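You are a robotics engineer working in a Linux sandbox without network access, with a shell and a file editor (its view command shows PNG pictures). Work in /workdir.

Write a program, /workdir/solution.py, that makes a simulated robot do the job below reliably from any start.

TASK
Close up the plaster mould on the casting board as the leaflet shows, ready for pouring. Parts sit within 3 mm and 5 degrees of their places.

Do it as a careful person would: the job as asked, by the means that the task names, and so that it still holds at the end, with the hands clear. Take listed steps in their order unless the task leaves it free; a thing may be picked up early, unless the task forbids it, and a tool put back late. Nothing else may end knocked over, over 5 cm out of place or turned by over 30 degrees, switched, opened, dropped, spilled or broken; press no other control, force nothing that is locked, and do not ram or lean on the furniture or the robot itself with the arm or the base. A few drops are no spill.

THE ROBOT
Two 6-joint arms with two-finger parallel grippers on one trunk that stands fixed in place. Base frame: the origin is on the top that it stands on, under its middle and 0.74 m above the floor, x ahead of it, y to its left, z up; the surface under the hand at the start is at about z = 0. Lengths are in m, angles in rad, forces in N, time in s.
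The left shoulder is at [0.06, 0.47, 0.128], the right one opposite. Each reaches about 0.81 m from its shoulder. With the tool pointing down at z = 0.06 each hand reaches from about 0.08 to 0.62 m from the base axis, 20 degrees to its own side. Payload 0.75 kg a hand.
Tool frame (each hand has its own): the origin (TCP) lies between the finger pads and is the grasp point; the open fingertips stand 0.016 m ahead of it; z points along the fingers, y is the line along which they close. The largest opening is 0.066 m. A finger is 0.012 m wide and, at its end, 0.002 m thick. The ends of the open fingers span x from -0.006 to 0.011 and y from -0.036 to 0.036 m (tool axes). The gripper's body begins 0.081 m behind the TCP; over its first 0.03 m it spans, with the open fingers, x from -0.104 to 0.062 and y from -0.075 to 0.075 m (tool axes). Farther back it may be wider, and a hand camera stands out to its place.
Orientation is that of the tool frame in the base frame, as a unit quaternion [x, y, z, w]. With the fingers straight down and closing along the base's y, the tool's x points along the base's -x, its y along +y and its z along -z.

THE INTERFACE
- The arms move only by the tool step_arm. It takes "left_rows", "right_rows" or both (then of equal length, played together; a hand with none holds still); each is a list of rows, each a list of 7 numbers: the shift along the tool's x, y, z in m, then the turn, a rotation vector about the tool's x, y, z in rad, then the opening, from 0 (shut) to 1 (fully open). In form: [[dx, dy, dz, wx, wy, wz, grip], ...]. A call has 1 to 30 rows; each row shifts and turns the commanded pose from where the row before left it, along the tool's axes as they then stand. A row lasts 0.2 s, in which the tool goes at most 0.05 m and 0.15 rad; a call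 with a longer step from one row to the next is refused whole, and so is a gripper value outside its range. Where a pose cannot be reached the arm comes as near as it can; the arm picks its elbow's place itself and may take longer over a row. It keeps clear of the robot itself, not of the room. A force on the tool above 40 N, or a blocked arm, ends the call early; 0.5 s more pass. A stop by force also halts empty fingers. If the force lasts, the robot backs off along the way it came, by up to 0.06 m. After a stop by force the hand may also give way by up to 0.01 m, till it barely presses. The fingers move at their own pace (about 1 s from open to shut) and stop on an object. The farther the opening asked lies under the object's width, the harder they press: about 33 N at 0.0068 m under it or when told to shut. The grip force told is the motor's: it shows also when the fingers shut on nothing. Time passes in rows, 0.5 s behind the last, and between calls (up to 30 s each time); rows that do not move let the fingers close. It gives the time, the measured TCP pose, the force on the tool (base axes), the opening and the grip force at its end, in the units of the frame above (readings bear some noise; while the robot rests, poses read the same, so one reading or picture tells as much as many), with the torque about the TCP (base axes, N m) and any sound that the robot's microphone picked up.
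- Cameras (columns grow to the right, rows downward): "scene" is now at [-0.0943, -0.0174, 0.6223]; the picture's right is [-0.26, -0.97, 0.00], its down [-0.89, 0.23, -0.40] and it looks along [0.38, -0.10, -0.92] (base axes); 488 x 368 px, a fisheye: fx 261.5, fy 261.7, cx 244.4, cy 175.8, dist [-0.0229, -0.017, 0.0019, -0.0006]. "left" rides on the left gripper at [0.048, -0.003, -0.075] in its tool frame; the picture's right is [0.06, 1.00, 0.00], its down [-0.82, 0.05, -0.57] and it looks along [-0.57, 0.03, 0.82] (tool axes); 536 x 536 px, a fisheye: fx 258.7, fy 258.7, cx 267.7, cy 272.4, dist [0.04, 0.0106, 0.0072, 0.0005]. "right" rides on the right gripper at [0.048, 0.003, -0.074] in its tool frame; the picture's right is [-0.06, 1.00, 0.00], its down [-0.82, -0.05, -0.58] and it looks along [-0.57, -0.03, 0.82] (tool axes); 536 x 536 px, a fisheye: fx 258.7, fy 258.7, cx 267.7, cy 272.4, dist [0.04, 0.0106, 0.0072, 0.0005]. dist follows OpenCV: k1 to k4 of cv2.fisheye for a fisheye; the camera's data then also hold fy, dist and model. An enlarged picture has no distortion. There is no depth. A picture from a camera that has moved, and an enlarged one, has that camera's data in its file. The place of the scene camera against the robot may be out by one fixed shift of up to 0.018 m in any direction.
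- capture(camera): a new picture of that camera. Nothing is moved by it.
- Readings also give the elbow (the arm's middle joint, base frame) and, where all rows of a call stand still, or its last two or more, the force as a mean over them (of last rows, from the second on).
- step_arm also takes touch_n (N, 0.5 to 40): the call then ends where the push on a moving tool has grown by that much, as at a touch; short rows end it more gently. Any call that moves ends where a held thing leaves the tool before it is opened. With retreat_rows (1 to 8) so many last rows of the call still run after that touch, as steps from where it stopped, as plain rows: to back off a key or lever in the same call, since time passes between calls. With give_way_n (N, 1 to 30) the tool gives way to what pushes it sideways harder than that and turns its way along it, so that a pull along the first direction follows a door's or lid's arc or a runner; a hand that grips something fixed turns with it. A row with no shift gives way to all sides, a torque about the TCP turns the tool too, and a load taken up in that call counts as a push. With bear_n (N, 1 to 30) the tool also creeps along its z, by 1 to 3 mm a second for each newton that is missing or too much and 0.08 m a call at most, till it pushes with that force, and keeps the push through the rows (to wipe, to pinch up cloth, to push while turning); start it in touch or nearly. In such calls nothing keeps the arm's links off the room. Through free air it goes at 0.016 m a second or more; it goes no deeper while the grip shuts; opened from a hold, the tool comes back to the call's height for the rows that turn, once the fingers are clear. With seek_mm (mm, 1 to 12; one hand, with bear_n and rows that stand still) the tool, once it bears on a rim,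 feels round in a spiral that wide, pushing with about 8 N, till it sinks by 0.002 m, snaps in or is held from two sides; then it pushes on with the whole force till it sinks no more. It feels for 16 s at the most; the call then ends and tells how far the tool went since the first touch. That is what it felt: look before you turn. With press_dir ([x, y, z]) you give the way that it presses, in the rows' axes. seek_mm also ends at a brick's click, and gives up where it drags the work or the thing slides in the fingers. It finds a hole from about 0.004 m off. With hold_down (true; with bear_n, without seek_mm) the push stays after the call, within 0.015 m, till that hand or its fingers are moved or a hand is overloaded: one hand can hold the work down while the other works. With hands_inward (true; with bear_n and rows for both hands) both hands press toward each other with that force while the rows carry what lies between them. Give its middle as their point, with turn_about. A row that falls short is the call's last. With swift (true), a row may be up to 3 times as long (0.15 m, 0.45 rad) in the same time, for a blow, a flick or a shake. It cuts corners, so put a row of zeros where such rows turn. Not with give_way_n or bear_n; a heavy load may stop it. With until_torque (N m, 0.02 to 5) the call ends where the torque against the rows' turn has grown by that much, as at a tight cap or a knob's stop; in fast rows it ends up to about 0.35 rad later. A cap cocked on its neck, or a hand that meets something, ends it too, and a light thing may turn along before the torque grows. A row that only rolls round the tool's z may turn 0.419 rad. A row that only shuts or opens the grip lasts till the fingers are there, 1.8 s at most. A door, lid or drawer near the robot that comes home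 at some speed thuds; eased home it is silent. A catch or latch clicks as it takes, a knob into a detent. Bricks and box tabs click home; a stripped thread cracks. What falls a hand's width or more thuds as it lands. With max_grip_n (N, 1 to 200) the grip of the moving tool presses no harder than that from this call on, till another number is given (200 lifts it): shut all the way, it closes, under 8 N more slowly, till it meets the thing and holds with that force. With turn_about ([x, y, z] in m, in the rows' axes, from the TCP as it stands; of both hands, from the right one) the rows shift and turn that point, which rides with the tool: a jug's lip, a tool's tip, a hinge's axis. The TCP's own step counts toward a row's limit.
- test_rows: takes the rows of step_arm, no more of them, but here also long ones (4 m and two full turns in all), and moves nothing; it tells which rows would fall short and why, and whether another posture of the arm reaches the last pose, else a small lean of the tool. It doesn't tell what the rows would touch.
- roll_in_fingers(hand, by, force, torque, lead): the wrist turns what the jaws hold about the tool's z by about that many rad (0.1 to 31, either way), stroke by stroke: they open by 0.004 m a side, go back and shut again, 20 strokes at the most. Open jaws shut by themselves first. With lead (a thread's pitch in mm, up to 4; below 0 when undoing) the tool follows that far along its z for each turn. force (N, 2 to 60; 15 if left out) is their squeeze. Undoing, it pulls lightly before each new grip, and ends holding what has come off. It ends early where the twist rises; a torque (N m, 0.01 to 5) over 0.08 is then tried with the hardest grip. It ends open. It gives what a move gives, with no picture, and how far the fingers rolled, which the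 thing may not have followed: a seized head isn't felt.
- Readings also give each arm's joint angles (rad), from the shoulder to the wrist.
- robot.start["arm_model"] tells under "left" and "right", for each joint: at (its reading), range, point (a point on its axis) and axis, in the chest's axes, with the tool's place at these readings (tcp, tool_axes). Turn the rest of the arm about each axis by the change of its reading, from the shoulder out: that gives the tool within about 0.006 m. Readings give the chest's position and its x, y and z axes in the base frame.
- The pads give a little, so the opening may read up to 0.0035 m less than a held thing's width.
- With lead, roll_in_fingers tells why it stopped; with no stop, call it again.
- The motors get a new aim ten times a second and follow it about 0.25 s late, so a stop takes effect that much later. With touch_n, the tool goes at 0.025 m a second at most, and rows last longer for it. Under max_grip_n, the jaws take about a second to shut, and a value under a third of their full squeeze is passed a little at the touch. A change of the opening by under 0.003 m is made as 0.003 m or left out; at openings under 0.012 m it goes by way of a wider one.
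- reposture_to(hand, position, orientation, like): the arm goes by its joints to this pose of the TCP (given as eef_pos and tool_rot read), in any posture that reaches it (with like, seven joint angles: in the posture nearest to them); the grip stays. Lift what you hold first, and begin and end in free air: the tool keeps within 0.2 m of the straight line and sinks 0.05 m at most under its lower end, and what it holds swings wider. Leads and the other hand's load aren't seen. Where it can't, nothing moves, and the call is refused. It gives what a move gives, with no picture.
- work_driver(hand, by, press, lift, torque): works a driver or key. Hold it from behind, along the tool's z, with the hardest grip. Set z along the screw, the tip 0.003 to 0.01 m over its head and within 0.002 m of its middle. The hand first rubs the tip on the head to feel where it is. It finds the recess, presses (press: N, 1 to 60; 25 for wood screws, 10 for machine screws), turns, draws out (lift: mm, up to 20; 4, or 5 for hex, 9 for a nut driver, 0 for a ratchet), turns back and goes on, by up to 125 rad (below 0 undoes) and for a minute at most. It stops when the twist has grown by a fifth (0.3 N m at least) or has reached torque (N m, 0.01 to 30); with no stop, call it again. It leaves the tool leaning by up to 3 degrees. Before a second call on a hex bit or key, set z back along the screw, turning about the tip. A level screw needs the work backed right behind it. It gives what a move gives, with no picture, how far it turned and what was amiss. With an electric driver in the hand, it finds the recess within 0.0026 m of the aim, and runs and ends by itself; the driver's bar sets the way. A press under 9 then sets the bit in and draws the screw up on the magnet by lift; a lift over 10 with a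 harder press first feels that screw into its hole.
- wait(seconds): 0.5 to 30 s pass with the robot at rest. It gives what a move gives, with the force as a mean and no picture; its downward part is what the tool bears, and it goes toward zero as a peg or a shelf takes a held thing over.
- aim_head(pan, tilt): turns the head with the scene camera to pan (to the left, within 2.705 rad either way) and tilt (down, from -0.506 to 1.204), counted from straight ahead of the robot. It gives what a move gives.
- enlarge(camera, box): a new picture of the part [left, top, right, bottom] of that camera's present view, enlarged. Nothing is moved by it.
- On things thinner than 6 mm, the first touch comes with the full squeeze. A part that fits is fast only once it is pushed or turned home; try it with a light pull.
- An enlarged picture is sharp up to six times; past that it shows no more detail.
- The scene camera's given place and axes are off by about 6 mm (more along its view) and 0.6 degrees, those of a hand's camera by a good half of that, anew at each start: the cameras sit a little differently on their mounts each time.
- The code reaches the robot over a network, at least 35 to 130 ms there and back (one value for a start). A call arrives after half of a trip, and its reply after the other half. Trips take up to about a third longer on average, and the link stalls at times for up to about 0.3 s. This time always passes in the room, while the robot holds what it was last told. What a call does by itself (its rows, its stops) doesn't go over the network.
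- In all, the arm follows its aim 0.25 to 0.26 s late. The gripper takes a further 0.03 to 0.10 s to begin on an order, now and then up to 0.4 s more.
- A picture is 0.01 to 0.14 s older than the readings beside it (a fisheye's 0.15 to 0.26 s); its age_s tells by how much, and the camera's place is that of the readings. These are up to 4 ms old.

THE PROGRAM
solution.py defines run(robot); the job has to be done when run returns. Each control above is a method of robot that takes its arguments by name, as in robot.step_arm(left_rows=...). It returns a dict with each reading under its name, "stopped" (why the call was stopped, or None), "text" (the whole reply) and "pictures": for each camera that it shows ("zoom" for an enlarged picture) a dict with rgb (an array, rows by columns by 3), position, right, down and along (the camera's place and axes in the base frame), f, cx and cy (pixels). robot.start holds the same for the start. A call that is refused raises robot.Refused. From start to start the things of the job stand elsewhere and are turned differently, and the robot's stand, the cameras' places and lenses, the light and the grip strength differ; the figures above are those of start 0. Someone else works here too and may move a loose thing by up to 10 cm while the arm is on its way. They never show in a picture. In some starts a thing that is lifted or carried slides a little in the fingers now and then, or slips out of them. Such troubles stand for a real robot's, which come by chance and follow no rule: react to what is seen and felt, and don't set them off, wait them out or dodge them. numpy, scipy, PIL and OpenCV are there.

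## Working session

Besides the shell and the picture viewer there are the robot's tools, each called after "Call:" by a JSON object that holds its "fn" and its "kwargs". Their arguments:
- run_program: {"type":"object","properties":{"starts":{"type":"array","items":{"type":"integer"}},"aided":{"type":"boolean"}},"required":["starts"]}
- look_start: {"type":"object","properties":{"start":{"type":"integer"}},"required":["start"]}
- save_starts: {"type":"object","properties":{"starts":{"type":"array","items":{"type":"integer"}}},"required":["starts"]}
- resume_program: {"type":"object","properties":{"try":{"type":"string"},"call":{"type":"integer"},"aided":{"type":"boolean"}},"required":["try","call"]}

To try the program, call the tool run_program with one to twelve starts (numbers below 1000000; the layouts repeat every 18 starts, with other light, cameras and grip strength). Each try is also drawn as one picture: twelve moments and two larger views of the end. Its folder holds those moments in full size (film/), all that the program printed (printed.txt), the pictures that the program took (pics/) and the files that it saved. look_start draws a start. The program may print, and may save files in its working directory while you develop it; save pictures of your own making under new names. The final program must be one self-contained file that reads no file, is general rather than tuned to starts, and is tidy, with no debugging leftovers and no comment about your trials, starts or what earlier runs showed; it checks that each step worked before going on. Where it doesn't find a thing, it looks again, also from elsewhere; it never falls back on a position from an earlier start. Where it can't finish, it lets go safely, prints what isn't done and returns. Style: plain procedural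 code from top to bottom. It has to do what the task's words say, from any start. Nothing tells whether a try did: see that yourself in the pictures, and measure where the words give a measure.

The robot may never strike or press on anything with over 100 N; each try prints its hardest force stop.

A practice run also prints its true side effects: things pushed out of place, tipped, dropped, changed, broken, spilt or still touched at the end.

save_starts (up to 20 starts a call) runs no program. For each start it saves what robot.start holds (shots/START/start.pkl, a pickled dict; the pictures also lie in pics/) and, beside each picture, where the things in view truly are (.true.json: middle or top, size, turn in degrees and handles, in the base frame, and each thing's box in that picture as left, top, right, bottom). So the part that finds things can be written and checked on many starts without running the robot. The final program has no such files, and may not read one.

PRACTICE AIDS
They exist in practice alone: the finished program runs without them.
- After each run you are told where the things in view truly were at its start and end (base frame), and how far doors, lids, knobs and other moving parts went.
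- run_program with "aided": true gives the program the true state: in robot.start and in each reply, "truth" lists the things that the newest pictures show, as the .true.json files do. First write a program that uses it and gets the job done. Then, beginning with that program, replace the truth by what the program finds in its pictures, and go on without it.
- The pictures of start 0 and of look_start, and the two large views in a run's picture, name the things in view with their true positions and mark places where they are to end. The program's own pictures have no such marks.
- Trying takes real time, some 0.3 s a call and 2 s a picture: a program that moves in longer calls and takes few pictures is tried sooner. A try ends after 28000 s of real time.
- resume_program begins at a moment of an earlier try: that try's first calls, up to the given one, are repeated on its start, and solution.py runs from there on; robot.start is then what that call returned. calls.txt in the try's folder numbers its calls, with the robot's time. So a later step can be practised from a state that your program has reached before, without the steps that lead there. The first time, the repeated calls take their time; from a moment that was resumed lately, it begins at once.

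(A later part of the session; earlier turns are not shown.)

```bash
cd /workdir && cat src/50_look.py
```

```text
# ---------------------------------------------------------------- the head camera

LEVEL = np.array([3.6 * MM, 0.2 * DEG])      # how far off in height and tilt a thing that stands on the table may seem
UNSURE = np.array([12 * MM, 0.6 * DEG])
ASKEW = np.array([10 * MM, 8 * DEG])


def bodies_of(cell, names):
    return [(shape_of(name), cell.things[name]) for name in names]


def others_of(cell, names):
    return bodies_of(cell, [name for name in cell.things if name not in (*names, "stand", "leaflet")])


def middle_of(name, T):
    return carried(T, shape_of(name).middle)


def over_board(cell, point):
    return shape_of("board").off(carried(inverse(cell.things["board"]), point * [1, 1, 0])) < 0.03


def overview(cell):
    view = make_view(cell.robot.capture(camera="scene")["pictures"]["scene"])
    view.camera, view.place = "scene", cell.head_error @ view.read
    view.table = table_colour(view)
    return view


def close_up(cell, whole, spot, reach):
    """An enlarged view of what lies round this spot."""
    pixels = project(whole, spot + reach * np.r_[whole.place[:3, :2].T, -whole.place[:3, :2].T])
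    box = np.clip([pixels.min(axis=0), pixels.max(axis=0)], 0, whole.rgb.shape[1::-1])
    view = make_view(cell.robot.enlarge(camera=whole.camera, box=[int(b) for b in box.ravel()])["pictures"]["zoom"])
    view.place, view.table = whole.place @ inverse(whole.read) @ view.read, whole.table
    return view


def blobs(cell, whole, colour):
    """Middles of the patches of this colour on the table that no known thing accounts for, large ones first."""
    step = 3 * MM
    table = np.dstack([*np.mgrid[-0.06:0.6:step, -0.58:0.58:step]])
    table = np.dstack([table, np.full(table.shape[:2], 0.015)])
    free, pixels = colour_map(whole, colour).copy(), project(whole, table)
    for name, T in cell.things.items():
        if name != "stand" and (name == "leaflet" or colour == "white" and shape_of(name).colour in ("white", "wood")):
            corners = project(whole, carried(T, shape_of(name).edges[:, :3])).astype(np.int32)
            cv2.fillConvexPoly(free, cv2.convexHull(corners), 0)
    mask = ((sample(free, pixels) > 0.5) & in_picture(whole, pixels)).astype(np.uint8)
    _, _, sizes, middles = cv2.connectedComponentsWithStats(cv2.morphologyEx(mask, cv2.MORPH_OPEN, np.ones((2, 2))))
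    return [table[round(middles[k, 1]), round(middles[k, 0])] for k in 1 + np.argsort(-sizes[1:, 4])
            if sizes[k, 4] * step ** 2 > 7e-4]


def spun(name, spot, turns=0):
    """The thing's poses at this spot of the table that look unlike and are this many quarter turns from upright."""
    shape = shape_of(name)
    yaws = np.arange(0, 360, 12) * DEG if shape.round and turns == 1 else shape.yaws
    return (upright(*spot[:2], 0, yaws)[:, None] @ shape.stances[turns]).reshape(-1, 4, 4)


def rough_poses(view, shape, trials, reach, hiders):
    """The trial poses, each shifted by up to reach to where it looks most like the view; the best first."""
    shifts = np.c_[np.mgrid[-1:1:17j, -1:1:17j].reshape(2, -1).T * reach, np.zeros(17 * 17)]
    turns, found = np.tile(np.eye(3), (len(shifts), 1, 1)), []
    for T in trials:
        edges = outline(view, [(shape, T)], hiders)
        if len(edges) >= 10:
            patches = [(shape.colour, carried(T, shape.skin[:60]))]
            merit = likeness(view, edges[::1 + len(edges) // 100], patches, turns, shifts, 4)
            found.append((merit.max(), pose(shifts[merit.argmax()]) @ T))
    return [T for _, T in sorted(found, key=lambda one: -one[0])]


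def refined(cell, view, name, T, reach, freedom):
    """How well the named thing explains the view near this pose (0 to 1), and in what pose."""
    shape, hiders = shape_of(name), others_of(cell, [name])
    spread = np.r_[[reach / 8] * 2, freedom[[0, 1, 1]], max(freedom[1], 5 * DEG)]
    fit = locate([view], [(shape, T)], hiders, middle_of(name, T), spread, tries=3 if freedom is ASKEW else 1)
    T = fit.motion @ T
    note("recognise", name, middle_of(name, T), T[2, :3].round(2), round(fit.share, 2), fit.hits, round(colour_share(view, shape, T, hiders), 2))  #DEV
    return fit.share * min(1, colour_share(view, shape, T, hiders) / 0.6), T


def recognise(cell, view, name, trials, reach, freedom):
    """The same, starting from the best of these trial poses."""
    rough = rough_poses(view, shape_of(name), trials, reach, others_of(cell, [name]))
    return refined(cell, view, name, rough[0], reach, freedom) if rough else (0, trials[0])


def height_over(name, T, bodies):
    """The gap between a part and the nearest of the table and these bodies; below 0 where it reaches into one."""
    points = carried(T, np.vstack([shape_of(name).edges[:, :3], shape_of(name).skin]))
    return min([points[:, 2].min(), *(shape.off(carried(inverse(B), points)).min() for shape, B in bodies)])


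def at_rest(cell, name, T, eye):
    """The pose, shifted along the line of sight till it just touches something: one view tells distance badly."""
    way, bodies = (eye - T[:3, 3]) / norm(eye - T[:3, 3]), others_of(cell, [name])
    shifts = np.arange(-90, 26) * MM
    gaps = np.array([height_over(name, pose(by * way) @ T, bodies) for by in shifts])
    return pose(shifts[np.argmin(np.abs(gaps) + 0.03 * np.abs(shifts))] * way) @ T


def tumbled(cell, view, name, spot):
    """The likeliest poses of a part that shows at this spot, leaning in any way on anything."""
    shape, eye = shape_of(name), view.place[:3, 3]
    middle = spot + (eye - spot) * (0.03 + 0.06 * (len(cell.seated) > 1) - spot[2]) / (eye[2] - spot[2])
    turns = np.vstack([Rotation.random(150 if shape.round else 900, 0).as_matrix(), spun(name, spot)[:, :3, :3]])
    turns = turns[turns[:, 2, 2] > 0.3] if name == "frame" else turns       # the frame's two faces are alike
    rough = rough_poses(view, shape, joined(turns, middle) @ pose(-shape.middle), 0.04, [])
    return [at_rest(cell, name, T, eye) for T in rough[:8]]


def find_board(cell):
    """Find the board, and take the head camera's height and tilt from how it looks."""
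    for pan, tilt in ((0.0, 1.2), (0.3, 1.15), (-0.3, 1.15)):
        cell.robot.aim_head(pan=pan, tilt=tilt)
        cell.robot.wait(seconds=0.5)
        whole = overview(cell)
        for spot in blobs(cell, whole, "wood")[:3]:
            merit, T = recognise(cell, close_up(cell, whole, spot, 0.16), "board", spun("board", spot), 0.04, UNSURE)
            if merit > 0.6:
                cell.things["board"] = upright(*T[:2, 3], 0, yaw_of(T))
                cell.head_error = cell.things["board"] @ inverse(T) @ cell.head_error
                return
    raise Setback("the casting board is not to be seen")


def find_leaflet(cell):
    whole = overview(cell)
    for spot in blobs(cell, whole, "white")[:2]:
        merit, T = recognise(cell, whole, "leaflet", spun("leaflet", spot), 0.12, UNSURE)
        if merit > 0.3:
            cell.things["leaflet"] = upright(*T[:2, 3], 0, yaw_of(T))
            return


def still_there(cell, whole, name):
    shape, T, hiders = shape_of(name), cell.things[name], others_of(cell, [name])
    fit = locate([whole], [(shape, T)], hiders, carried(T, shape.middle), np.r_[[3 * MM] * 3, [DEG] * 3], search=False)
    note("still", name, round(fit.share, 2), fit.hits, round(colour_share(whole, shape, T, hiders), 2), fmt(fit.step))  #DEV
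    return fit.share * min(1, colour_share(whole, shape, T, hiders) / 0.6) > 0.45 and norm(fit.step[:2]) < 4 * MM


def find_standing(cell, whole, names):
    """Look over the table for these things, standing the right way up."""
    refused = []
    for colour in ("red", "green", "white"):
        while True:
            missing = [name for name in names if name not in cell.things and shape_of(name).colour == colour]
            spots = [s for s in blobs(cell, whole, colour) if all(norm(s - other) > 0.015 for other in refused)]
            if not missing or not spots:
                break
            view = close_up(cell, whole, spots[0], 0.1)
            kinds = {kind_of(name): name for name in reversed(missing)}
            found = [(*recognise(cell, view, name, spun(name, spots[0]), 0.036, LEVEL), name) for name in kinds.values()]
            merit, T, name = max(found, key=lambda one: one[0])
            if merit > 0.6:
                cell.things[name] = upright(*T[:2, 3], 0, yaw_of(T))
            else:
                refused.append(spots[0])


def find_fallen(cell, whole, name):
    """Look for a part that has got away, from where it last was outward, however it may lie."""
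    shape, last, found = shape_of(name), middle_of(name, cell.lost[name]), [(0, None)]
    last[2] = 0.07 if len(cell.seated) > 1 and over_board(cell, last) else 0.015
    spots = sorted(blobs(cell, whole, shape.colour), key=lambda spot: norm(spot - last))[:3]
    for spot in [*spots[:1], last, *spots[1:]]:
        if not in_picture(whole, project(whole, spot)) or max(merit for merit, _ in found) > 0.7:
            continue
        view = close_up(cell, whole, spot + 0.03 * UP, 0.13)
        trials = [spun(name, spot, turns) for turns in range(len(shape.stances))]
        trials += [seats_for(cell, name)[:2]] if name == PARTS[len(cell.seated)] and spot is last else []
        fits = [recognise(cell, view, name, group, 0.04, LEVEL) for group in trials]
        if max(merit for merit, _ in fits) < 0.8:
            askew = [refined(cell, view, name, T, 0.04, ASKEW) for T in tumbled(cell, view, name, spot)]
            fits += [(merit - 0.06, T) for merit, T in askew]
        found += [(merit - 0.04 * turns_to_right(name, T), T) for merit, T in fits]
    merit, T = max(found, key=lambda one: one[0])
    note("FALLEN", name, round(merit, 2), None if T is None else (middle_of(name, T), T[2, :3].round(2)))  #DEV
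    if merit > 0.5:
        cell.things[name] = at_rest(cell, name, T, whole.place[:3, 3])
        note("FALLEN at rest", middle_of(name, cell.things[name]))  #DEV
        truth_note(cell, name)  #DEV
        del cell.lost[name]


def find_things(cell, whole, names):
    find_standing(cell, whole, [name for name in names if name not in cell.lost])
    for name in names:
        if name in cell.lost:
            find_fallen(cell, whole, name)


# ---------------------------------------------------------------- the hand cameras

def look(cell, arm):
    take_readings(arm, cell.robot.wait(seconds=0.5))
    view = make_view(cell.robot.capture(camera=arm.name)["pictures"][arm.name])
    view.camera, view.place, view.table = arm.name, eye_at(arm, arm.q, arm.errors), arm.table
    view.fingers = (finger_shape(arm.width), tool_of(arm))
    if arm.held:
        cell.things[arm.held] = tool_of(arm) @ arm.grip
    return view


def sight(cell, view, names, shift, turn, pivot=None, tries=1):
    """Fit the named things to a hand's view as one group, allowing about this much shift and turn."""
    bodies = bodies_of(cell, names)
    pivot = carried(bodies[0][1], bodies[0][0].middle) if pivot is None else pivot
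    spread = np.r_[np.ones(3) * shift, np.ones(3) * turn]
    if len(names) == 1 and bodies[0][0].round and abs(bodies[0][1][2, 2]) > 0.9:
        spread[5] = 1e-5
    fit = locate([view], bodies, [*others_of(cell, names), view.fingers], pivot, spread, tries=tries)
    show(cell, view, names, fit)  #DEV
    return fit


def sight_part(cell, view, name, shift, turn):
    """Fit one part to a hand's view, with a wider search where it is not as expected."""
    fit = sight(cell, view, [name], shift, turn, tries=2)
    if fit.share < 0.7:
        wide = sight(cell, view, [name], 8 * MM, 10 * DEG, tries=4)
        return wide if wide.share > fit.share + 0.12 else fit
    return fit


def sight_fingertips(cell, arm, opening):
    """Where the camera sits on the hand, from how the fingertips look, and the weights of that sighting."""
    set_opening(cell, arm, opening)
    arm.table = table_colour(look(cell, arm))
    view = make_view(cell.robot.enlarge(camera=arm.name, box=[140, 180, 400, 440])["pictures"]["zoom"])
    view.place = arm.mount
    fit = locate([view], [(fingertip_shape(arm.width), np.eye(4))], [], arm.mount[:3, 3], ERROR_SIZES[12:], tries=4)
    note("fingertips", round(fit.share, 2), fmt(gap(arm.mount, inverse(fit.motion) @ arm.mount)))  #DEV
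    return inverse(fit.motion) @ arm.mount, weights_of(fit.known, 0.3 * MM, 0.15 * DEG) * (fit.share > 0.7)


def weights_of(known, shift, turn):
    """Weights for the misfit of a sighting, which is trusted no better than to this shift and turn."""
    return np.linalg.cholesky(inverse(inverse(known) + np.diag([shift ** 2] * 3 + [turn ** 2] * 3))).T


def viewpoints(cell, arm, spot, count):
    """Safe tool poses, as unlike as can be, from which the hand's camera sees the spot."""
    rng = np.random.default_rng(1)
    places = cell.things["board"][:3, 3] + rng.uniform((-0.03, -0.03, 0.15), (0.15, 0.3, 0.21), (3000, 3)) * [1, arm.side, 1]
    leans = Rotation.from_rotvec(rng.uniform(-0.5, 0.5, (3000, 3)) * [1, 1, 0]).as_matrix()
    poses = joined(leans @ about(2, rng.uniform(-np.pi, np.pi, 3000)) @ FINGERS_DOWN, places)
    ray = (inverse(poses @ arm.mount) @ np.r_[spot, 1])[:, :3]
    ray /= norm(ray)[:, None]
    poses = poses[(joint_room(arm, joints_for(arm, poses)) > 0.12) & (ray[:, 2] > 0.85) & (ray[:, 1] < 0.05)]
    poses = poses[np.minimum(*clearances(cell, arm, poses, FULL_OPENING)) > 0.045]
    if len(poses) < count:
        return poses
    q = joints_for(arm, poses) * [3, 2, 2, 1.5, 1.5, 0.5]
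    chosen = [np.argmin(norm(poses[:, :3, 3] - spot))]
    while len(chosen) < count:
        chosen.append(np.argmax(norm(q[:, None] - q[chosen]).min(axis=1)))
    return poses[[chosen[0], *sorted(chosen[1:], key=lambda k: q[k, 5])]]


def measure_arm(cell, arm):
    """Work out the arm's errors from how the fingertips and the board look to its camera."""
    mounts = [sight_fingertips(cell, arm, opening) for opening in (FULL_OPENING / 2, FULL_OPENING)]
    angles, eyes, weights = [], [], []

    def misfit(errors):
        seen = np.array(weights) @ gap(np.array(eyes), eye_at(arm, np.array(angles), errors))[..., None]
        on_hand = [weight @ gap(mount, moved(arm.mount, errors[12:])) for mount, weight in mounts]
        return np.concatenate([errors / ERROR_SIZES, *on_hand, seen.ravel()])
    for T in viewpoints(cell, arm, cell.things["board"][:3, 3], 9):
        travel(cell, arm, T, 0.035, 0.014)
        view = look(cell, arm)
        doubt = 1 if len(eyes) < 3 else 0.4
        fit = sight(cell, view, ["board"], 15 * MM * doubt, 3 * DEG * doubt, view.place[:3, 3], tries=3)
        if fit.share > 0.6 and fit.hits > 100:
            angles.append(arm.q)
            eyes.append(inverse(fit.motion) @ view.place)
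            weights.append(weights_of(fit.known, 0.4 * MM, 0.12 * DEG))
            arm.errors = least_squares(misfit, arm.errors, x_scale=ERROR_SIZES, loss="soft_l1", f_scale=2).x
    note("errors", arm.name, fmt(arm.errors[:6]), (arm.errors[6:12] / DEG).round(2), fmt(arm.errors[12:]), misfit(arm.errors)[18:].std().round(2))  #DEV
    if len(eyes) < 5:
        raise Setback(f"the {arm.name} hand's camera does not make out the board")
    arm.measured = True


def search_with_hands(cell, name):
    """Look for a part that the head camera does not make out: from over the table, first on the side where it was."""
    last = middle_of(name, cell.lost[name]) if name in cell.lost else np.zeros(3)
    for arm in sorted(cell.arms, key=lambda arm: -arm.side * last[1]):
        spots = [last] if name in cell.lost and arm.side * last[1] > -0.1 else []
        spots += [(x, 0.27 * arm.side, 0) for x in (0.06, 0.26)]
        for T in (T for spot in spots for T in viewpoints(cell, arm, np.array(spot), 2)):
            if name not in cell.things:
                travel(cell, arm, T, 0.035, 0.014)
                find_things(cell, look(cell, arm), [name])
        park(cell, arm)
```

```bash
cd /workdir && cat src/60_plan.py
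```

```text
# ---------------------------------------------------------------- where parts go and how to hold them

PARTS = ("foot", "left half", "right half", "frame", "collar", "sieve")
BOARD_TOP = 12 * MM
SEAT_HEIGHTS = {"foot": 0, "half": 0, "frame": 40, "collar": 72, "sieve": 90}     # mm over the board's top
SEAT_DEPTHS = {"foot": 9.4, "half": 9.4, "frame": 38, "collar": 6, "sieve": 8}      # mm that it sinks into its guide
RUN_IN = 0.03           # a half comes down between the rails this far out, then slides in over the foot piece
STAND_OFF = 0.055
HOVER = 0.022
OVER_ENTRY = 0.003
LET_FALL = 0.0015       # a part is let go this far over its seat, since pressing on would push the mould aside


def make_holds(kind, *families):
    """Tool poses on a part. A family gives the stance, the opening, the spot pinched with the lowest fingertip's
    height (mm), the directions of closing, the leans about that direction (degrees) and how much it is disliked."""
    holds = []
    for turns, opening, (x, y, tip), headings, leans, cost in families:
        for heading in np.array(headings) * DEG:
            for lean in np.array(leans) * DEG:
                turn = about(2, heading) @ about(1, lean) @ FINGERS_DOWN
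                pinch = np.array([x, y, tip + 7 * np.cos(lean) + 5.5 * abs(np.sin(lean))])
                T = inverse(SHAPES[kind].stances[turns][0]) @ joined(turn, (pinch - turn @ [2.5, 0, 9]) * MM)
                room = SHAPES[kind].off(carried(T, HAND_POINTS + opening * MM * HAND_SIDES)).min()
                if room > MM:
                    dislike = cost + 1.2 * lean ** 2 + 0.1 * (lean < 0) + max(0, 1 - room / (3 * MM))
                    holds.append((T, opening * MM, abs(lean), dislike))
    return SimpleNamespace(**dict(zip(("poses", "openings", "leans", "costs"), map(np.array, zip(*holds)))))


def across(tip, tip_upside_down):
    """Holds that span a round part."""
    return [(0, 66, (0, 0, tip), ALL_ROUND, LEANS, 0), (2, 66, (0, 0, tip_upside_down), ALL_ROUND[::2], (-45, 0, 45), 1)]


def by_the_wall(radius, tip):
    """Holds with one finger inside a ring, for where there is no room to span it."""
    return [(0, 26, (-radius * np.sin(a * DEG), radius * np.cos(a * DEG), tip), (a, a + 180), LEANS[3:-3], 1.5)
            for a in ALL_ROUND]


ALL_ROUND, LEANS = range(0, 360, 15), (-52, -45, -37, -28, -18, -9, 0, 9, 18, 28, 37, 45, 52)
HOLDS = {
    "foot": make_holds("foot", *across(3.5, 6)),
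    "collar": make_holds("collar", *across(10, 3.5), *by_the_wall(23.7, 13)),
    "sieve": make_holds("sieve", *across(13, 6), *by_the_wall(24.5, 20)),
    "half": make_holds("half", (0, 52, (8.5, 0, 60), (90, 270), range(-24, 25, 4), 0),
                       *[(0, 52, (-3, y, 52), (90, 270), range(-60, 61, 6), 1) for y in (-35, 35)],
                       *[(1, 38, (6, y, 32), (0, 180), LEANS, 2) for y in (-33, 33)],
                       (2, 58, (18.2, 0, 37), (90, 270), LEANS, 0)),
    "frame": make_holds("frame", *[(0, 42, (x, 0, 2.5), (0, 180), range(-56, 57, 4), 0) for x in (-61, 61)],
                        *[(0, 32, (0, y, 2.5), (0, 180), LEANS, 0.3) for y in (-49.6, 49.6)],
                        *[(0, 32, (x, y, 2.5), (90, 270), LEANS, 0.5) for x in (-41.6, 41.6) for y in (-28, 28)]),
}


def seats_for(cell, name):
    """All poses in which the part sits right: on the parts already there, using its play to stay near the middle."""
    kind, below = kind_of(name), [cell.things["board"]]
    if kind in ("frame", "collar"):
        below = [cell.things[f"{side} half"] @ upright(0, 0, 0, -yaw * DEG) for side, yaw in (("left", 90), ("right", -90))]
    elif kind == "sieve":
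        below = [cell.things["collar"]]
    yaws = np.array({"left half": [90], "right half": [-90], "frame": [90, -90]}.get(name, ALL_ROUND)) * DEG
    middle = 0.6 * np.mean(below, axis=0) + 0.4 * cell.things["board"]
    return upright(*middle[:2, 3], BOARD_TOP + SEAT_HEIGHTS[kind] * MM, yaw_of(middle) + yaws)


def way_in(name):
    """From a seat to where the part's way into it begins."""
    return pose((RUN_IN * (kind_of(name) == "half"), 0, SEAT_DEPTHS[kind_of(name)] * MM))


def holds_for(arm, name):
    if arm.held == name:
        return SimpleNamespace(poses=inverse(arm.grip)[None], openings=np.array([arm.span]), costs=np.zeros(1))
    return HOLDS[kind_of(name)]


def merits(cell, arm, name, places, lead=np.eye(4), wanted=True):
    """How good each hold is with the part at each of these places; minus infinity where it cannot be used."""
    holds = holds_for(arm, name)
    at, over = (T[:, None] @ holds.poses for T in (places, raised(places @ lead, HOVER)))
    merit, able = np.full(at.shape[:2], -np.inf), np.ones(at.shape[:2], bool) & wanted
    stages = [at, backed(at, STAND_OFF / 2), backed(at, STAND_OFF), over]
    room = np.zeros(able.shape)
    room[able] = np.min([joint_room(arm, joints_at(arm, T[able])) for T in stages], axis=0)
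    able &= room > 0.022
    if able.any():
        openings = np.broadcast_to(holds.openings, able.shape)[able]
        firm, loose = np.min([clearances(cell, arm, T[able], openings, [name]) for T in stages], axis=0)
        good = np.minimum(room[able] / 0.11, 1) + np.minimum(loose / 0.02, 1)
        for mishap in cell.mishaps:
            apart = gap(mishap, at[able])
            good -= 0.5 * ((norm(apart[:, :3]) < 0.07) & (norm(apart[:, 3:]) < 20 * DEG))
        merit[able] = np.where((firm > 0.5 * MM) & (loose > 4 * MM), good, -np.inf)
    return merit - holds.costs


def make_move(arm, name, hold, place, merit):
    holds = HOLDS[kind_of(name)]
    return SimpleNamespace(arm=arm, name=name, hold=holds.poses[hold], opening=holds.openings[hold], place=place,
                           merit=merit)


def direct_move(cell, name):
    """The best way to take the part from where it is to its seat in one go."""
    seats, moves = seats_for(cell, name), []
    for arm in cell.arms:
        here = merits(cell, arm, name, cell.things[name][None])
        total = here + merits(cell, arm, name, seats, way_in(name), np.isfinite(here))
        seat, hold = np.unravel_index(total.argmax(), total.shape)
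        moves.append(make_move(arm, name, hold, seats[seat], total.max()))
    return max(moves, key=lambda move: move.merit)


def free_spots(cell, name):
    """Spots on the table with room for the part whichever way it lies, the nearest first."""
    shape = shape_of(name)
    spots = np.mgrid[0.1:0.37:0.03, -0.39:0.4:0.03, 0:1].reshape(3, -1).T
    reach = norm(shape.skin - shape.middle).max()
    rim = spots[:, None] + np.vstack([arc(r / MM, 5)[:, :3] for r in (reach, reach / 2)])
    room = np.min([shape_of(other).off(carried(inverse(T), rim)).min(axis=1)
                   for other, T in cell.things.items() if other != name], axis=0)
    spots = spots[room > 0.008]
    return spots[np.argsort(norm(spots - cell.things[name][:3, 3]))]


def ways_to_lie(name, turns):
    """The part's poses over the origin that are this many quarter turns from upright."""
    shape = shape_of(name)
    spins = upright(0, 0, 0, np.arange(0, 360, 30 if shape.round and turns == 1 else 360) * DEG)
    return (upright(0, 0, 0, np.arange(0, 360, 24) * DEG)[:, None, None] @ shape.stances[turns][:, None] @ spins).reshape(-1, 4, 4)


def move_aside(cell, name, turns, away_from=None):
    """The best way to lay the part elsewhere, this many turns from upright, where it can be held as its next move needs."""
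    holds, best = HOLDS[kind_of(name)], make_move(None, name, 0, None, -np.inf)
    here = [merits(cell, arm, name, cell.things[name][None]) for arm in cell.arms]
    if not np.isfinite(here).any():
        return best
    if turns:
        there = [np.where((holds.leans > 40 * DEG) & ((holds.poses[:, 2, 2] < -0.5) == (turns == 1)), 0, -np.inf)] * 2
    elif away_from is None:
        there = [merits(cell, arm, name, seats_for(cell, name), way_in(name)).max(axis=0) for arm in cell.arms]
    else:
        there = [np.zeros(len(holds.poses))] * 2
    spots = [spot for spot in free_spots(cell, name) if away_from is None or norm(spot - away_from) > 0.17]
    for count, spot in enumerate(spots):
        if count >= 16 and np.isfinite(best.merit):
            break
        places = pose(spot) @ ways_to_lie(name, turns)
        unlike = places[:1] if shape_of(name).round and turns != 1 else places
        onward = np.max([b + merits(cell, arm, name, unlike, wanted=np.isfinite(b)) for arm, b in zip(cell.arms, there)],
                        axis=(0, 2))
        for arm, a in zip(cell.arms, here):
            wanted = np.isfinite(onward)[:, None] & (a > a.max() - (2 if turns_to_right(name, cell.things[name]) else 1))
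            total = a + merits(cell, arm, name, places, wanted=wanted) + onward[:, None]
            total -= 2 * norm(spot - cell.things[name][:3, 3])
            place, hold = np.unravel_index(total.argmax(), total.shape)
            if total.max() > best.merit:
                best = make_move(arm, name, hold, places[place], total.max())
    return best


def resting_place(cell, arm):
    """A place on the table nearby where the arm can put down what it holds, upright if it can."""
    for turns in range(len(shape_of(arm.held).stances)):
        for spot in free_spots(cell, arm.held)[:40]:
            places = pose(spot) @ ways_to_lie(arm.held, turns)
            merit = merits(cell, arm, arm.held, places)[:, 0]
            if merit.max() > 1.4:
                return places[merit.argmax()]
    raise Setback(f"there is no room to put the {arm.held} down")


def in_the_way(cell, name):
    """The loose parts that keep every hold off this one."""
    middle, rest = cell.things[name][:3, 3], SimpleNamespace(**{**vars(cell), "things": dict(cell.things)})
    near = [other for other in PARTS if other in cell.things and other not in (name, *cell.seated)
            and norm(cell.things[other][:3, 3] - middle) < 0.17]
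    near.sort(key=lambda other: norm(cell.things[other][:3, 3] - middle))
    for count, other in enumerate(near):
        del rest.things[other]
        if any(np.isfinite(merits(rest, arm, name, cell.things[name][None])).any() for arm in cell.arms):
            return near[count::-1]
    return []


def ways_round(cell, name):
    """Moves that help where the part cannot go straight to its seat, the likely ones first."""
    turns = turns_to_right(name, cell.things[name])
    yield move_aside(cell, name, max(turns - 1, 0))
    if turns:
        yield move_aside(cell, name, turns)
    for other in in_the_way(cell, name):
        yield move_aside(cell, other, turns_to_right(other, cell.things[other]), cell.things[name][:3, 3])


def next_move(cell):
    """What to move next, and whether to its seat: the part whose turn it is, or one that is in its way."""
    name = PARTS[len(cell.seated)]
    move = direct_move(cell, name)
    if move.merit > 1:
        return move, True
    for aside in ways_round(cell, name):
        if np.isfinite(move.merit) and aside.merit < move.merit + 3.5:
            return move, True
        if np.isfinite(aside.merit):
            return aside, False
    raise Setback(f"the {name} is out of reach")
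```

```bash
cd /workdir && cat src/70_handle.py src/90_run.py; cat hooks.py dropper.py main_drop.py main_dev.py res.sh summ.sh
```

```text
# ---------------------------------------------------------------- taking and placing

def take(cell, move):
    """Pick the part up with the move's hold, looking at it on the way in."""
    arm, name = move.arm, move.name
    set_opening(cell, arm, move.opening)
    travel(cell, arm, backed(cell.things[name] @ move.hold, STAND_OFF))
    for back, doubt in ((STAND_OFF, 6 * MM), (STAND_OFF / 2, 2 * MM)):
        fit = sight_part(cell, look(cell, arm), name, [doubt, doubt, 3 * MM], np.array([0.7, 0.7, 4]) * DEG)
        if fit.share < 0.5:
            cell.lost[name] = cell.things[name]
            raise Setback(f"the {name} is not where it was")
        cell.things[name] = fit.motion @ cell.things[name]
        truth_note(cell, name)  #DEV
        goal = cell.things[name] @ move.hold
        if norm(fit.step[:3]) > 3 * doubt or norm(fit.step[3:]) > 12 * DEG or joint_room(arm, joints_at(arm, goal)) < 0.01:
            raise Setback(f"the {name} does not lie as it seemed to")
        if ease(cell, arm, backed(goal, back), backed(goal, back - STAND_OFF / 2), 5 * MM) > 3 * MM:
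            raise Setback(f"the fingers met something on the way to the {name}")
    set_opening(cell, arm, 0)
    note("gripped", name, arm.width, fmt(gap(tool_of(arm), cell.things[name] @ move.hold)))  #DEV
    arm.held, arm.grip, arm.span, arm.fumbles = name, inverse(tool_of(arm)) @ cell.things[name], move.opening, 0
    if arm.width < SHUT:
        raise Setback(f"the fingers shut beside the {name}")
    lift(cell, arm)
    if not sight_load(cell, arm, look(cell, arm)):
        raise Setback(f"the {name} does not show in the fingers as it should")


def lift(cell, arm):
    """Raise the held part off whatever it stands on or in."""
    go_straight(cell, arm, raised(tool_of(arm), 0.012), 0.004)
    for _ in range(5):
        go_straight(cell, arm, raised(tool_of(arm), 0.012), 0.006)
        if clearances(cell, arm, tool_of(arm)[None], arm.width, grip=arm.grip)[0] > 4 * MM:
            break


def sight_load(cell, arm, view):
    """See how the part sits in the fingers now; tells whether it was made out."""
    fit = sight_part(cell, view, arm.held, 3 * MM, (1 if shape_of(arm.held).round else 3) * DEG)
    note("chi", round(fit.step @ fit.known @ fit.step, 1))  #DEV
    if fit.share > 0.45 and fit.step @ fit.known @ fit.step > 9:
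        cell.things[arm.held] = fit.motion @ cell.things[arm.held]
        arm.grip = inverse(tool_of(arm)) @ cell.things[arm.held]
    truth_note(cell, arm.held)  #DEV
    return fit.share > 0.45


def sight_mould(cell, view, anchors):
    """Set the view right by the anchors and measure the seated parts anew. Gives how all seemed shifted to this arm."""
    fit = sight(cell, view, anchors, 2 * MM, 0.4 * DEG, view.fingers[1][:3, 3])
    if fit.share < 0.45:
        raise Setback("the mould does not look as it should")
    back = inverse(fit.motion)
    view.place, view.fingers = back @ view.place, (view.fingers[0], back @ view.fingers[1])
    for name in cell.seated:
        own = sight(cell, view, [name], 1.5 * MM, 1 * DEG)
        if own.share > 0.6 and own.hits > 80:
            cell.things[name] = own.motion @ cell.things[name]
        note("inspect", name, fmt(gap(cell.things["board"], cell.things[name])))  #DEV
    return fit.motion


def let_go(cell, arm):
    before = tool_of(arm)  #DEV
    relax(cell, arm)
    note("relaxed", fmt(gap(before, tool_of(arm))))  #DEV
    arm.held, arm.grip = None, None
    set_opening(cell, arm, min(arm.width + 0.012, arm.span))
    set_opening(cell, arm, arm.span)
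    go_straight(cell, arm, backed(tool_of(arm), STAND_OFF), 0.006)


def put_on_table(cell, arm, place):
    travel(cell, arm, raised(place, HOVER) @ inverse(arm.grip))
    sight_load(cell, arm, look(cell, arm))
    if ease(cell, arm, raised(place, HOVER), raised(place, 5 * MM), 4 * MM) < 2 * MM:
        ease(cell, arm, raised(place, 5 * MM), raised(place, 0.5 * MM), 2 * MM, steer=False)
    let_go(cell, arm)


def put_straight_down(cell, arm):
    here = cell.things[arm.held]
    ease(cell, arm, here, raised(here, -max(height_over(arm.held, here, []), MM)), 4 * MM)
    let_go(cell, arm)


def glide(arm, entry, height):
    """A pose on the way down to the entry. It slants a little, so that the shoulder keeps swinging one way."""
    outward = arm.side * np.cross(UP, entry[:3, 3] - arm.shoulder)
    return pose(height * UP + 0.12 * (height - OVER_ENTRY) * outward / norm(outward)) @ entry


def sight_seat(cell, arm, seat):
    """See the held part and the mould together. Gives the seat as this arm sees it."""
    view = look(cell, arm)
    if not sight_load(cell, arm, view):
        raise Setback(f"the {arm.held} has shifted in the fingers")
    seats = sight_mould(cell, view, ["board", *cell.seated]) @ seats_for(cell, arm.held)
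    return seats[norm(gap(seat, seats)[:, 3:]).argmin()]


def line_up(cell, arm, seat):
    """Bring the held part down to just over its entry, by sight. Gives the seat as this arm sees it."""
    for first, last, stride in ((HOVER, HOVER / 2, 3 * MM), (HOVER / 2, OVER_ENTRY, 1.7 * MM)):
        seat = sight_seat(cell, arm, seat)
        entry = seat @ way_in(arm.held)
        ease(cell, arm, glide(arm, entry, first), glide(arm, entry, last), stride)
    return seat


def wiggle(cell, arm):
    """Work a part that rests on the rim of its guide to and fro till it sinks; tells whether it did."""
    start = cell.things[arm.held][:3, 3]
    sideways = np.cross(UP, start - arm.shoulder) / norm((start - arm.shoulder)[:2])
    for way in (sideways, np.cross(sideways, UP)):
        for shift in np.outer((1, -1, -1, 1), 1.2 * MM * way):
            nudge(cell, arm, shift, 3 * shift)
            note("wiggle", fmt(gap(pose(start), pose(cell.things[arm.held][:3, 3]))), cell_force(arm))  #DEV
            if cell.things[arm.held][2, 3] < start[2] - MM:
                return True
    return False


def slide_home(cell, arm, seat):
    """Slide a half that hangs between the rails in over the foot piece; tells whether it got there."""
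    skim = seat @ pose((RUN_IN, 0, 3 * MM))
    if ease(cell, arm, raised(skim, 3 * MM), skim, 1.5 * MM) > 2 * MM:
        return False
    if ease(cell, arm, skim, seat @ pose((0.8 * MM, 0, LET_FALL)), 2.5 * MM) > 3 * MM:
        return False
    home = raised(sight_seat(cell, arm, seat), LET_FALL)
    note("HOME", fmt(gap(home, cell.things[arm.held])))  #DEV
    return ease(cell, arm, home @ pose((4 * MM, 0, 0)), home, 1.5 * MM, give_up=3 * MM) < 1.6 * MM


def insert(cell, arm, seat):
    """Take the held part along its guide from just over the entry to the seat; tells whether it got there."""
    entry = seat @ way_in(arm.held)
    inside = raised(entry, -3.5 * MM)
    if ease(cell, arm, raised(entry, OVER_ENTRY), inside, 1.5 * MM, give_up=3 * MM) > 0.8 * MM and not wiggle(cell, arm):
        return False
    if kind_of(arm.held) == "half":
        return slide_home(cell, arm, seat)
    return ease(cell, arm, inside, raised(seat, LET_FALL), 2.5 * MM, steer=False) < 1.6 * MM


def put_in_seat(cell, arm, seat):
    travel(cell, arm, glide(arm, seat @ way_in(arm.held), HOVER) @ inverse(arm.grip))
    for allowed in np.array([1.2, 1.2, 1.5, 1.5, 2, 3]) * MM:
        seat = line_up(cell, arm, seat)
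        entry = seat @ way_in(arm.held)
        off = norm(gap(cell.things[arm.held], entry)[:2])
        note("LINED", arm.held, fmt(gap(entry, cell.things[arm.held])))  #DEV
        truth_note(cell, arm.held)  #DEV
        if off < allowed and insert(cell, arm, seat):
            return let_go(cell, arm)
        note("BLOCKED" if off < allowed else "OFF")  #DEV
        relax(cell, arm)
        go_straight(cell, arm, raised(tool_of(arm), entry[2, 3] + HOVER - cell.things[arm.held][2, 3]), 4 * MM)
        go_straight(cell, arm, glide(arm, entry, HOVER) @ inverse(arm.grip), 6 * MM)
    raise Setback(f"the {arm.held} does not go in")


def sits_right(cell, name, leeway=0.0):
    T, seats = cell.things[name], seats_for(cell, name)
    turn = tilt_of(T) if shape_of(name).round else norm(gap(T, seats)[:, 3:]).min()
    aside, height = norm((T - cell.things["board"])[:2, 3]) - leeway, (T - seats[0])[2, 3]
    note("sits", name, round(aside / MM, 1), round(height / MM, 1), round(turn / DEG, 1))  #DEV
    return aside < (2.1 if kind_of(name) == "half" else 2.6) * MM and -5 * MM < height < 2.5 * MM and turn < 3.5 * DEG


def inspect(cell, arm, name):
    """Measure against the board where the parts of the mould are, the new one with them; tells whether it sits."""
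    for T in [None] * (not arm.parked) + list(viewpoints(cell, arm, cell.things[name][:3, 3], 3)):
        if T is not None:
            travel(cell, arm, T, 0.03, 0.01)
        view = look(cell, arm)
        sight_mould(cell, view, ["board"])
        fit = sight_part(cell, view, name, 2 * MM, 1.5 * DEG)
        if fit.share > 0.6:
            cell.things[name] = fit.motion @ cell.things[name]
            note("placed", name, fmt(gap(cell.things["board"], cell.things[name])))  #DEV
            truth_note(cell, name)  #DEV
            return sits_right(cell, name)
    cell.lost[name] = cell.things[name]
    return False


# ---------------------------------------------------------------- the job

def clear_the_view(cell):
    """Take both hands out to their own sides, the outer one first."""
    for arm in sorted(cell.arms, key=lambda arm: -arm.side * tool_of(arm)[1, 3]):
        here = tool_of(arm)
        go_straight(cell, arm, joined(here[:3, :3], (min(here[0, 3], 0.29), here[1, 3], max(here[2, 3], 0.25))), 0.02)
        park(cell, arm)


def free_the_hand(cell, arm):
    """Whatever state the hand is in: put down what it holds, and park it."""
    if arm.parked:
        return
    take_readings(arm, cell.robot.wait(seconds=1.0))
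    if arm.held and arm.width < SHUT:
        print(f"The {arm.held} is not in the fingers.")
        note("EMPTY", arm.width)  #DEV
        if norm((cell.things[arm.held] - cell.things["board"])[:2, 3]) < 0.08:
            del cell.seated[-1:]        # what it fell on has to be inspected again
        cell.lost[arm.held], arm.held, arm.grip = cell.things[arm.held], None, None
    if arm.held:
        arm.fumbles += 1
        if arm.fumbles > 2:
            put_straight_down(cell, arm)
        else:
            lift(cell, arm)
            put_on_table(cell, arm, resting_place(cell, arm))
    elif np.minimum(*clearances(cell, arm, tool_of(arm)[None], arm.width)) < 0.012:
        go_straight(cell, arm, backed(tool_of(arm), STAND_OFF), 0.006)
    park(cell, arm)


def survey(cell):
    """Bring the places of all loose things up to date."""
    if "board" not in cell.things:
        clear_the_view(cell)
        find_board(cell)
        find_leaflet(cell)
    while 1 < len(cell.seated) < 4 and not all(sits_right(cell, name, MM) for name in cell.seated[1:]):
        cell.seated.pop()
    whole, names = overview(cell), (*PARTS[len(cell.seated):], "beaker")
    for name in names:
        if name in cell.things and (name in cell.lost or not still_there(cell, whole, name)):
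            cell.lost[name] = cell.things.pop(name)
    find_things(cell, whole, names)
    halves = [name for name in ("left half", "right half") if name in cell.things and name not in cell.seated]
    cell.things.update(zip(halves, sorted((cell.things[name] for name in halves), key=lambda T: -T[1, 3])))


def advance(cell):
    """Do the next thing that the job needs."""
    for arm in cell.arms:
        if not arm.measured:
            measure_arm(cell, arm)
            cell.things["stand"] = pose(arm.errors[:3])
            return
    checkpoint(cell, PARTS[len(cell.seated)])  #DEV
    name = PARTS[len(cell.seated)]
    if name not in cell.things:
        search_with_hands(cell, name)
    if name not in cell.things:
        raise Setback(f"the {name} is not to be seen")
    middle = middle_of(name, cell.things[name])
    if over_board(cell, middle):
        arm = min(cell.arms, key=lambda arm: norm(middle - arm.shoulder))
        if inspect(cell, arm, name):
            return cell.seated.append(name)
        park(cell, arm)
    move, to_seat = next_move(cell)
    note("PLAN", move.name, to_seat, move.arm.name, round(move.merit, 2), fmt(gap(pose(turn=(np.pi, 0, 0)), move.hold)), move.place[:2, 3], move.place[2, :3].round(1))  #DEV
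    take(cell, move)
    if not to_seat:
        return put_on_table(cell, move.arm, move.place)
    put_in_seat(cell, move.arm, move.place)
    if not inspect(cell, move.arm, name):
        raise Setback(f"the {name} does not sit right")
    cell.seated.append(name)


def run(robot):
    robot = spy(robot)  #DEV
    cell = SimpleNamespace(robot=robot, things={"stand": np.eye(4)}, lost={}, seated=[], mishaps=[], head_error=np.eye(4),
                           arms=[make_arm(robot.start, "left", 1), make_arm(robot.start, "right", -1)])
    cell = restored(cell)  #DEV
    for _ in range(45):
        try:
            if "board" in cell.things:
                for arm in cell.arms:
                    free_the_hand(cell, arm)
            if len(cell.seated) == len(PARTS) or len(cell.mishaps) > 12:
                break
            survey(cell)
            advance(cell)
        except (Setback, robot.Refused) as trouble:
            print(f"Setback: {trouble}.")
            note("SETBACK", trouble)  #DEV
            cell.mishaps.append(tool_of(min(cell.arms, key=lambda arm: arm.parked)))
    missing = PARTS[len(cell.seated):]
    print(f"Not done: {', '.join(missing)} not in place." if missing else "The mould is closed up.")
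# development hooks: logging, overlays, truth
import core, time, pickle, os, cv2, numpy as np
from PIL import Image
from core import *
np.set_printoptions(precision=4,suppress=True,linewidth=200)
S=SimpleNamespace(t=0,n=0,truth={},log=None,pics=0,t0=time.time(),cell=None,saved=[],cam='left',width=.066,resume=None,patch=None)
def fmt(g): return np.r_[g[:3]/MM,g[3:]/DEG].round(1)
def note(*a):
    if S.log is None: S.log=open('log.txt','w')
    print(f'[{S.n} {S.t:.0f}s {time.time()-S.t0:.0f}]',*a,file=S.log,flush=True)
def draw(view,bodies,hiders=(),col=(255,0,255),im=None):
    im=np.clip(view.rgb,0,255).astype('u1').copy() if im is None else im
    for u in project(view,outline(view,bodies,hiders)[:,:3]): cv2.circle(im,tuple(int(round(a*8)) for a in u),5,col,-1,cv2.LINE_AA,3)
    return im
def show(cell,view,names,fit):
    S.pics+=1
    note('sight',S.pics,names,round(fit.share,2),fit.hits,fmt(fit.step),'col',round(float(colour_share(view,shape_of(names[0]),fit.motion@cell.things[names[0]],[*others_of(cell,names),view.fingers])),2))
    im=draw(view,[(s,fit.motion@T) for s,T in bodies_of(cell,names)],[*others_of(cell,names),view.fingers])
    cv2.putText(im,f'{S.pics} {names[0]} {fit.share:.2f}',(4,18),0,.6,(255,255,0),2)
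    with open('sights.pkl','ab') as f: pickle.dump(dict(k=S.pics,n=S.n,cam=S.cam,place=view.place,names=names,things=dict(cell.things),tool=view.fingers[1],width=S.last.get(S.cam+'_width',S.width),motion=fit.motion,share=fit.share,truth=S.truth,table=view.table),f)
    os.makedirs('ov',exist_ok=True); Image.fromarray(im).save(f'ov/{S.pics:03d}.jpg',quality=88)
class Spy:
    def __init__(s,robot): s.r=robot; s.start=pickle.load(open('/workdir/shots/0/start.pkl','rb')) if S.resume else robot.start; s.Refused=robot.Refused; s.keep(robot.start)
    def keep(s,r):
        S.t=r.get('time_s',S.t)
        if r.get('truth'): S.truth=r['truth']
        S.last=r
    def __getattr__(s,k):
        f=getattr(s.r,k)
        def g(**kw):
            r=f(**kw); S.n+=1; s.keep(r); S.cam=kw.get('camera',S.cam)
            for l in r.get('text','').split('\n'):
                if any(w in l for w in ('sound','thud','click','heard','crack')): note('SOUND',l)
            return r
        return g
def true_pose(name,near):
    k=name.split()[-1]; best=None
    for t in S.truth:
        if k in t['name'].split():
            T=upright(*t['centre'][:2],t['foot_top_z'][0],t['yaw']*DEG)@pose((-SHAPES[k].middle[0],0,0))
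            if k=='leaflet': T=upright(*t['centre'][:2],0,(t['yaw']+90)*DEG)@pose((-.091,0,0))
            if best is None or norm(T[:3,3]-near[:3,3])<norm(best[0][:3,3]-near[:3,3]): best=(T,t['tilt'])
    return best
def truth_note(cell,name):
    b=true_pose(name,cell.things[name])
    if b: note('truth',name,b[0][:3,3],round(yaw_of(b[0])/DEG),'tilt',b[1],'err',fmt(gap(b[0],cell.things[name])))
core.note=note; core.fmt=fmt; core.show=show; core.truth_note=truth_note
def cell_force(arm): return S.last.get(arm.name+'_ft_force')
core.cell_force=cell_force
def trace(arm,start,goal):
    with open('trace.txt','a') as f: print(S.n,arm.side,int(bool(arm.held)),*np.r_[start,goal,arm.aim,arm.q,arm.slack].round(5),file=f)
core.trace=trace
def checkpoint(cell,tag):
    r=cell.robot; cell.robot=None
    pickle.dump((cell,S.n),open(f'cp_{S.n}_{tag.replace(" ","_")}.pkl','wb')); cell.robot=r
def restored(cell):
    if S.resume:
        r=cell.robot; cell,S.n=pickle.load(open(S.resume,'rb')); cell.robot=r
        cell.__dict__.setdefault('lost',{})
        for a in cell.arms: a.__dict__.setdefault('fumbles',0)
        if S.patch: S.patch(cell)
    return cell
core.checkpoint=checkpoint; core.restored=restored; core.spy=Spy
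# practice only: drops held parts on purpose to exercise the recovery
from hooks import *
import core
D=SimpleNamespace(plan=None,held=None,dist=0,parts=PARTS,lo=0.04,hi=0.35,salt=0,given={})
_send=core.send
def send(cell,arm,aims):
    if D.plan is None:
        rng=np.random.default_rng(int(abs(arm.aim).sum()*1e5)+D.salt)
        D.plan={n:rng.uniform(D.lo,D.hi) for n in D.parts}; D.plan.update(D.given); note('DROPPLAN',D.plan)
    if arm.held!=D.held: D.held,D.dist=arm.held,0
    if arm.held in D.plan:
        d=D.dist+np.cumsum(norm(np.diff(forward(arm,np.array([arm.aim,*aims]))[:,:3,3],axis=0)))
        D.dist=d[-1]
        if d[-1]>D.plan[arm.held]:
            k=int(np.argmax(d>D.plan.pop(arm.held)))+1
            _send(cell,arm,aims[:k])
            note('DROP',arm.held,middle_of(arm.held,cell.things[arm.held]))
            cell.robot.step_arm(**{arm.name+'_rows':[[0]*6+[min(1,(arm.width+.014)/.066)]]*3})
            take_readings(arm,cell.robot.step_arm(**{arm.name+'_rows':[[0]*6+[0]]*4}))
            arm.aim,arm.sag,arm.slack=arm.aim,np.zeros(6),np.zeros(6)
            raise Setback('emulated slip')
    _send(cell,arm,aims)
core.send=send
import sys; sys.path.insert(0,'/workdir')
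from dropper import *
import sys; sys.path.insert(0,'/workdir')
from hooks import *
#!/bin/bash
# res.sh CHECKPOINT [patch python]: make solution.py resume from a checkpoint
cat /workdir/main_dev.py > /workdir/solution.py
echo "S.resume='/workdir/$1'" >> /workdir/solution.py
[ -n "$2" ] && printf '%s\n' "$2" >> /workdir/solution.py
true
#!/bin/bash
# short digest of runs: summ.sh runs/NNN_*
for d in "$@"; do echo "== $d"; grep -E "HOME|DROP|FALLEN|EMPTY|PLAN|LINED|SETBACK|BLOCKED|OFF|HALT|SOUND|sits|errors" $d/log.txt | cut -c1-170 | sed -E 's/ +/ /g'; done
```

```bash
cd /workdir && ./summ.sh runs/033_start8 | head -40; ls runs/033_start8 | head -40; ls runs/033_start8/film
```

```text
== runs/033_start8
[0 0s 0] DROPPLAN {'foot': 0.18386809577735352, 'left half': 0.2973182886443643, 'right half': 0.3442068740420616, 'frame': 0.085214044309955, 'collar': 0.252747803660445
[54 72s 44] errors left [-24.6 -7.1 0.2 0.1 -0.2 0. ] [ 0.02 0.23 -0.18 0.36 0.7 0.31] [ 4.9 1.4 0.3 -0.2 0.4 0.2] 0.42
[94 149s 74] errors right [-34.5 -9. -0.9 0. 0.1 -0.2] [-0.49 -0.06 -0.6 2.8 -2.22 -3.84] [-0.6 2.7 0.7 0. -0.1 -0.1] 0.33
[97 156s 76] PLAN foot True left 1.24 [ 4.6 -0. 20.5 0. 45. -0. ] [ 0.115 -0.0065] [0. 0. 1.]
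[123 188s 87] DROP foot [0.0843 0.0215 0.053 ]
[125 192s 88] SETBACK emulated slip
[126 194s 89] EMPTY 0.0
[133 206s 103] FALLEN foot 0.71 (array([0.0861, 0.0217, 0.0206]), array([-0.22, 0. , -0.97]))
[133 206s 103] FALLEN at rest [0.0845 0.0216 0.0254]
[136 220s 106] sits foot 39.1 22.4 167.4
[137 225s 141] PLAN foot False left 1.4 [ 4.1 -7. 2.6 69.2 119.8 -28.7] [0.1911 0.1909] [ 0.5 -0.9 0. ]
[157 272s 151] SETBACK the fingers met something on the way to the foot
[164 289s 156] sits foot 39.0 20.7 167.2
[165 295s 158] SETBACK the foot is out of reach
[169 302s 161] sits foot 38.9 20.4 167.4
[170 308s 163] SETBACK the foot is out of reach
[174 314s 167] sits foot 38.9 20.7 167.4
[175 320s 168] SETBACK the foot is out of reach
[179 327s 172] sits foot 38.9 20.3 167.4
[180 333s 173] SETBACK the foot is out of reach
[184 340s 177] sits foot 38.9 20.1 167.4
[185 345s 178] SETBACK the foot is out of reach
[189 352s 181] sits foot 38.9 20.2 167.5
[190 358s 182] SETBACK the foot is out of reach
[194 364s 185] sits foot 38.9 20.3 167.5
[195 370s 186] SETBACK the foot is out of reach
[199 377s 190] sits foot 38.9 20.0 167.4
[200 383s 191] SETBACK the foot is out of reach
[204 390s 195] sits foot 38.9 19.9 167.5
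[205 395s 196] SETBACK the foot is out of reach
[209 402s 199] sits foot 38.8 19.7 167.7
[210 408s 200] SETBACK the foot is out of reach
[214 415s 204] sits foot 38.8 20.1 167.8
[215 420s 205] SETBACK the foot is out of reach
calls.txt
cp_133_foot.pkl
cp_161_foot.pkl
cp_166_foot.pkl
cp_171_foot.pkl
cp_176_foot.pkl
cp_181_foot.pkl
cp_186_foot.pkl
cp_191_foot.pkl
cp_196_foot.pkl
cp_201_foot.pkl
cp_206_foot.pkl
cp_211_foot.pkl
cp_97_foot.pkl
film
film.png
log.txt
ov
pics
printed.txt
sights.pkl
solution.py
trace.txt
00_0s.png
01_8s.png
02_45s.png
03_67s.png
04_90s.png
05_117s.png
06_156s.png
07_196s.png
08_265s.png
09_308s.png
10_370s.png
11_420s.png
```

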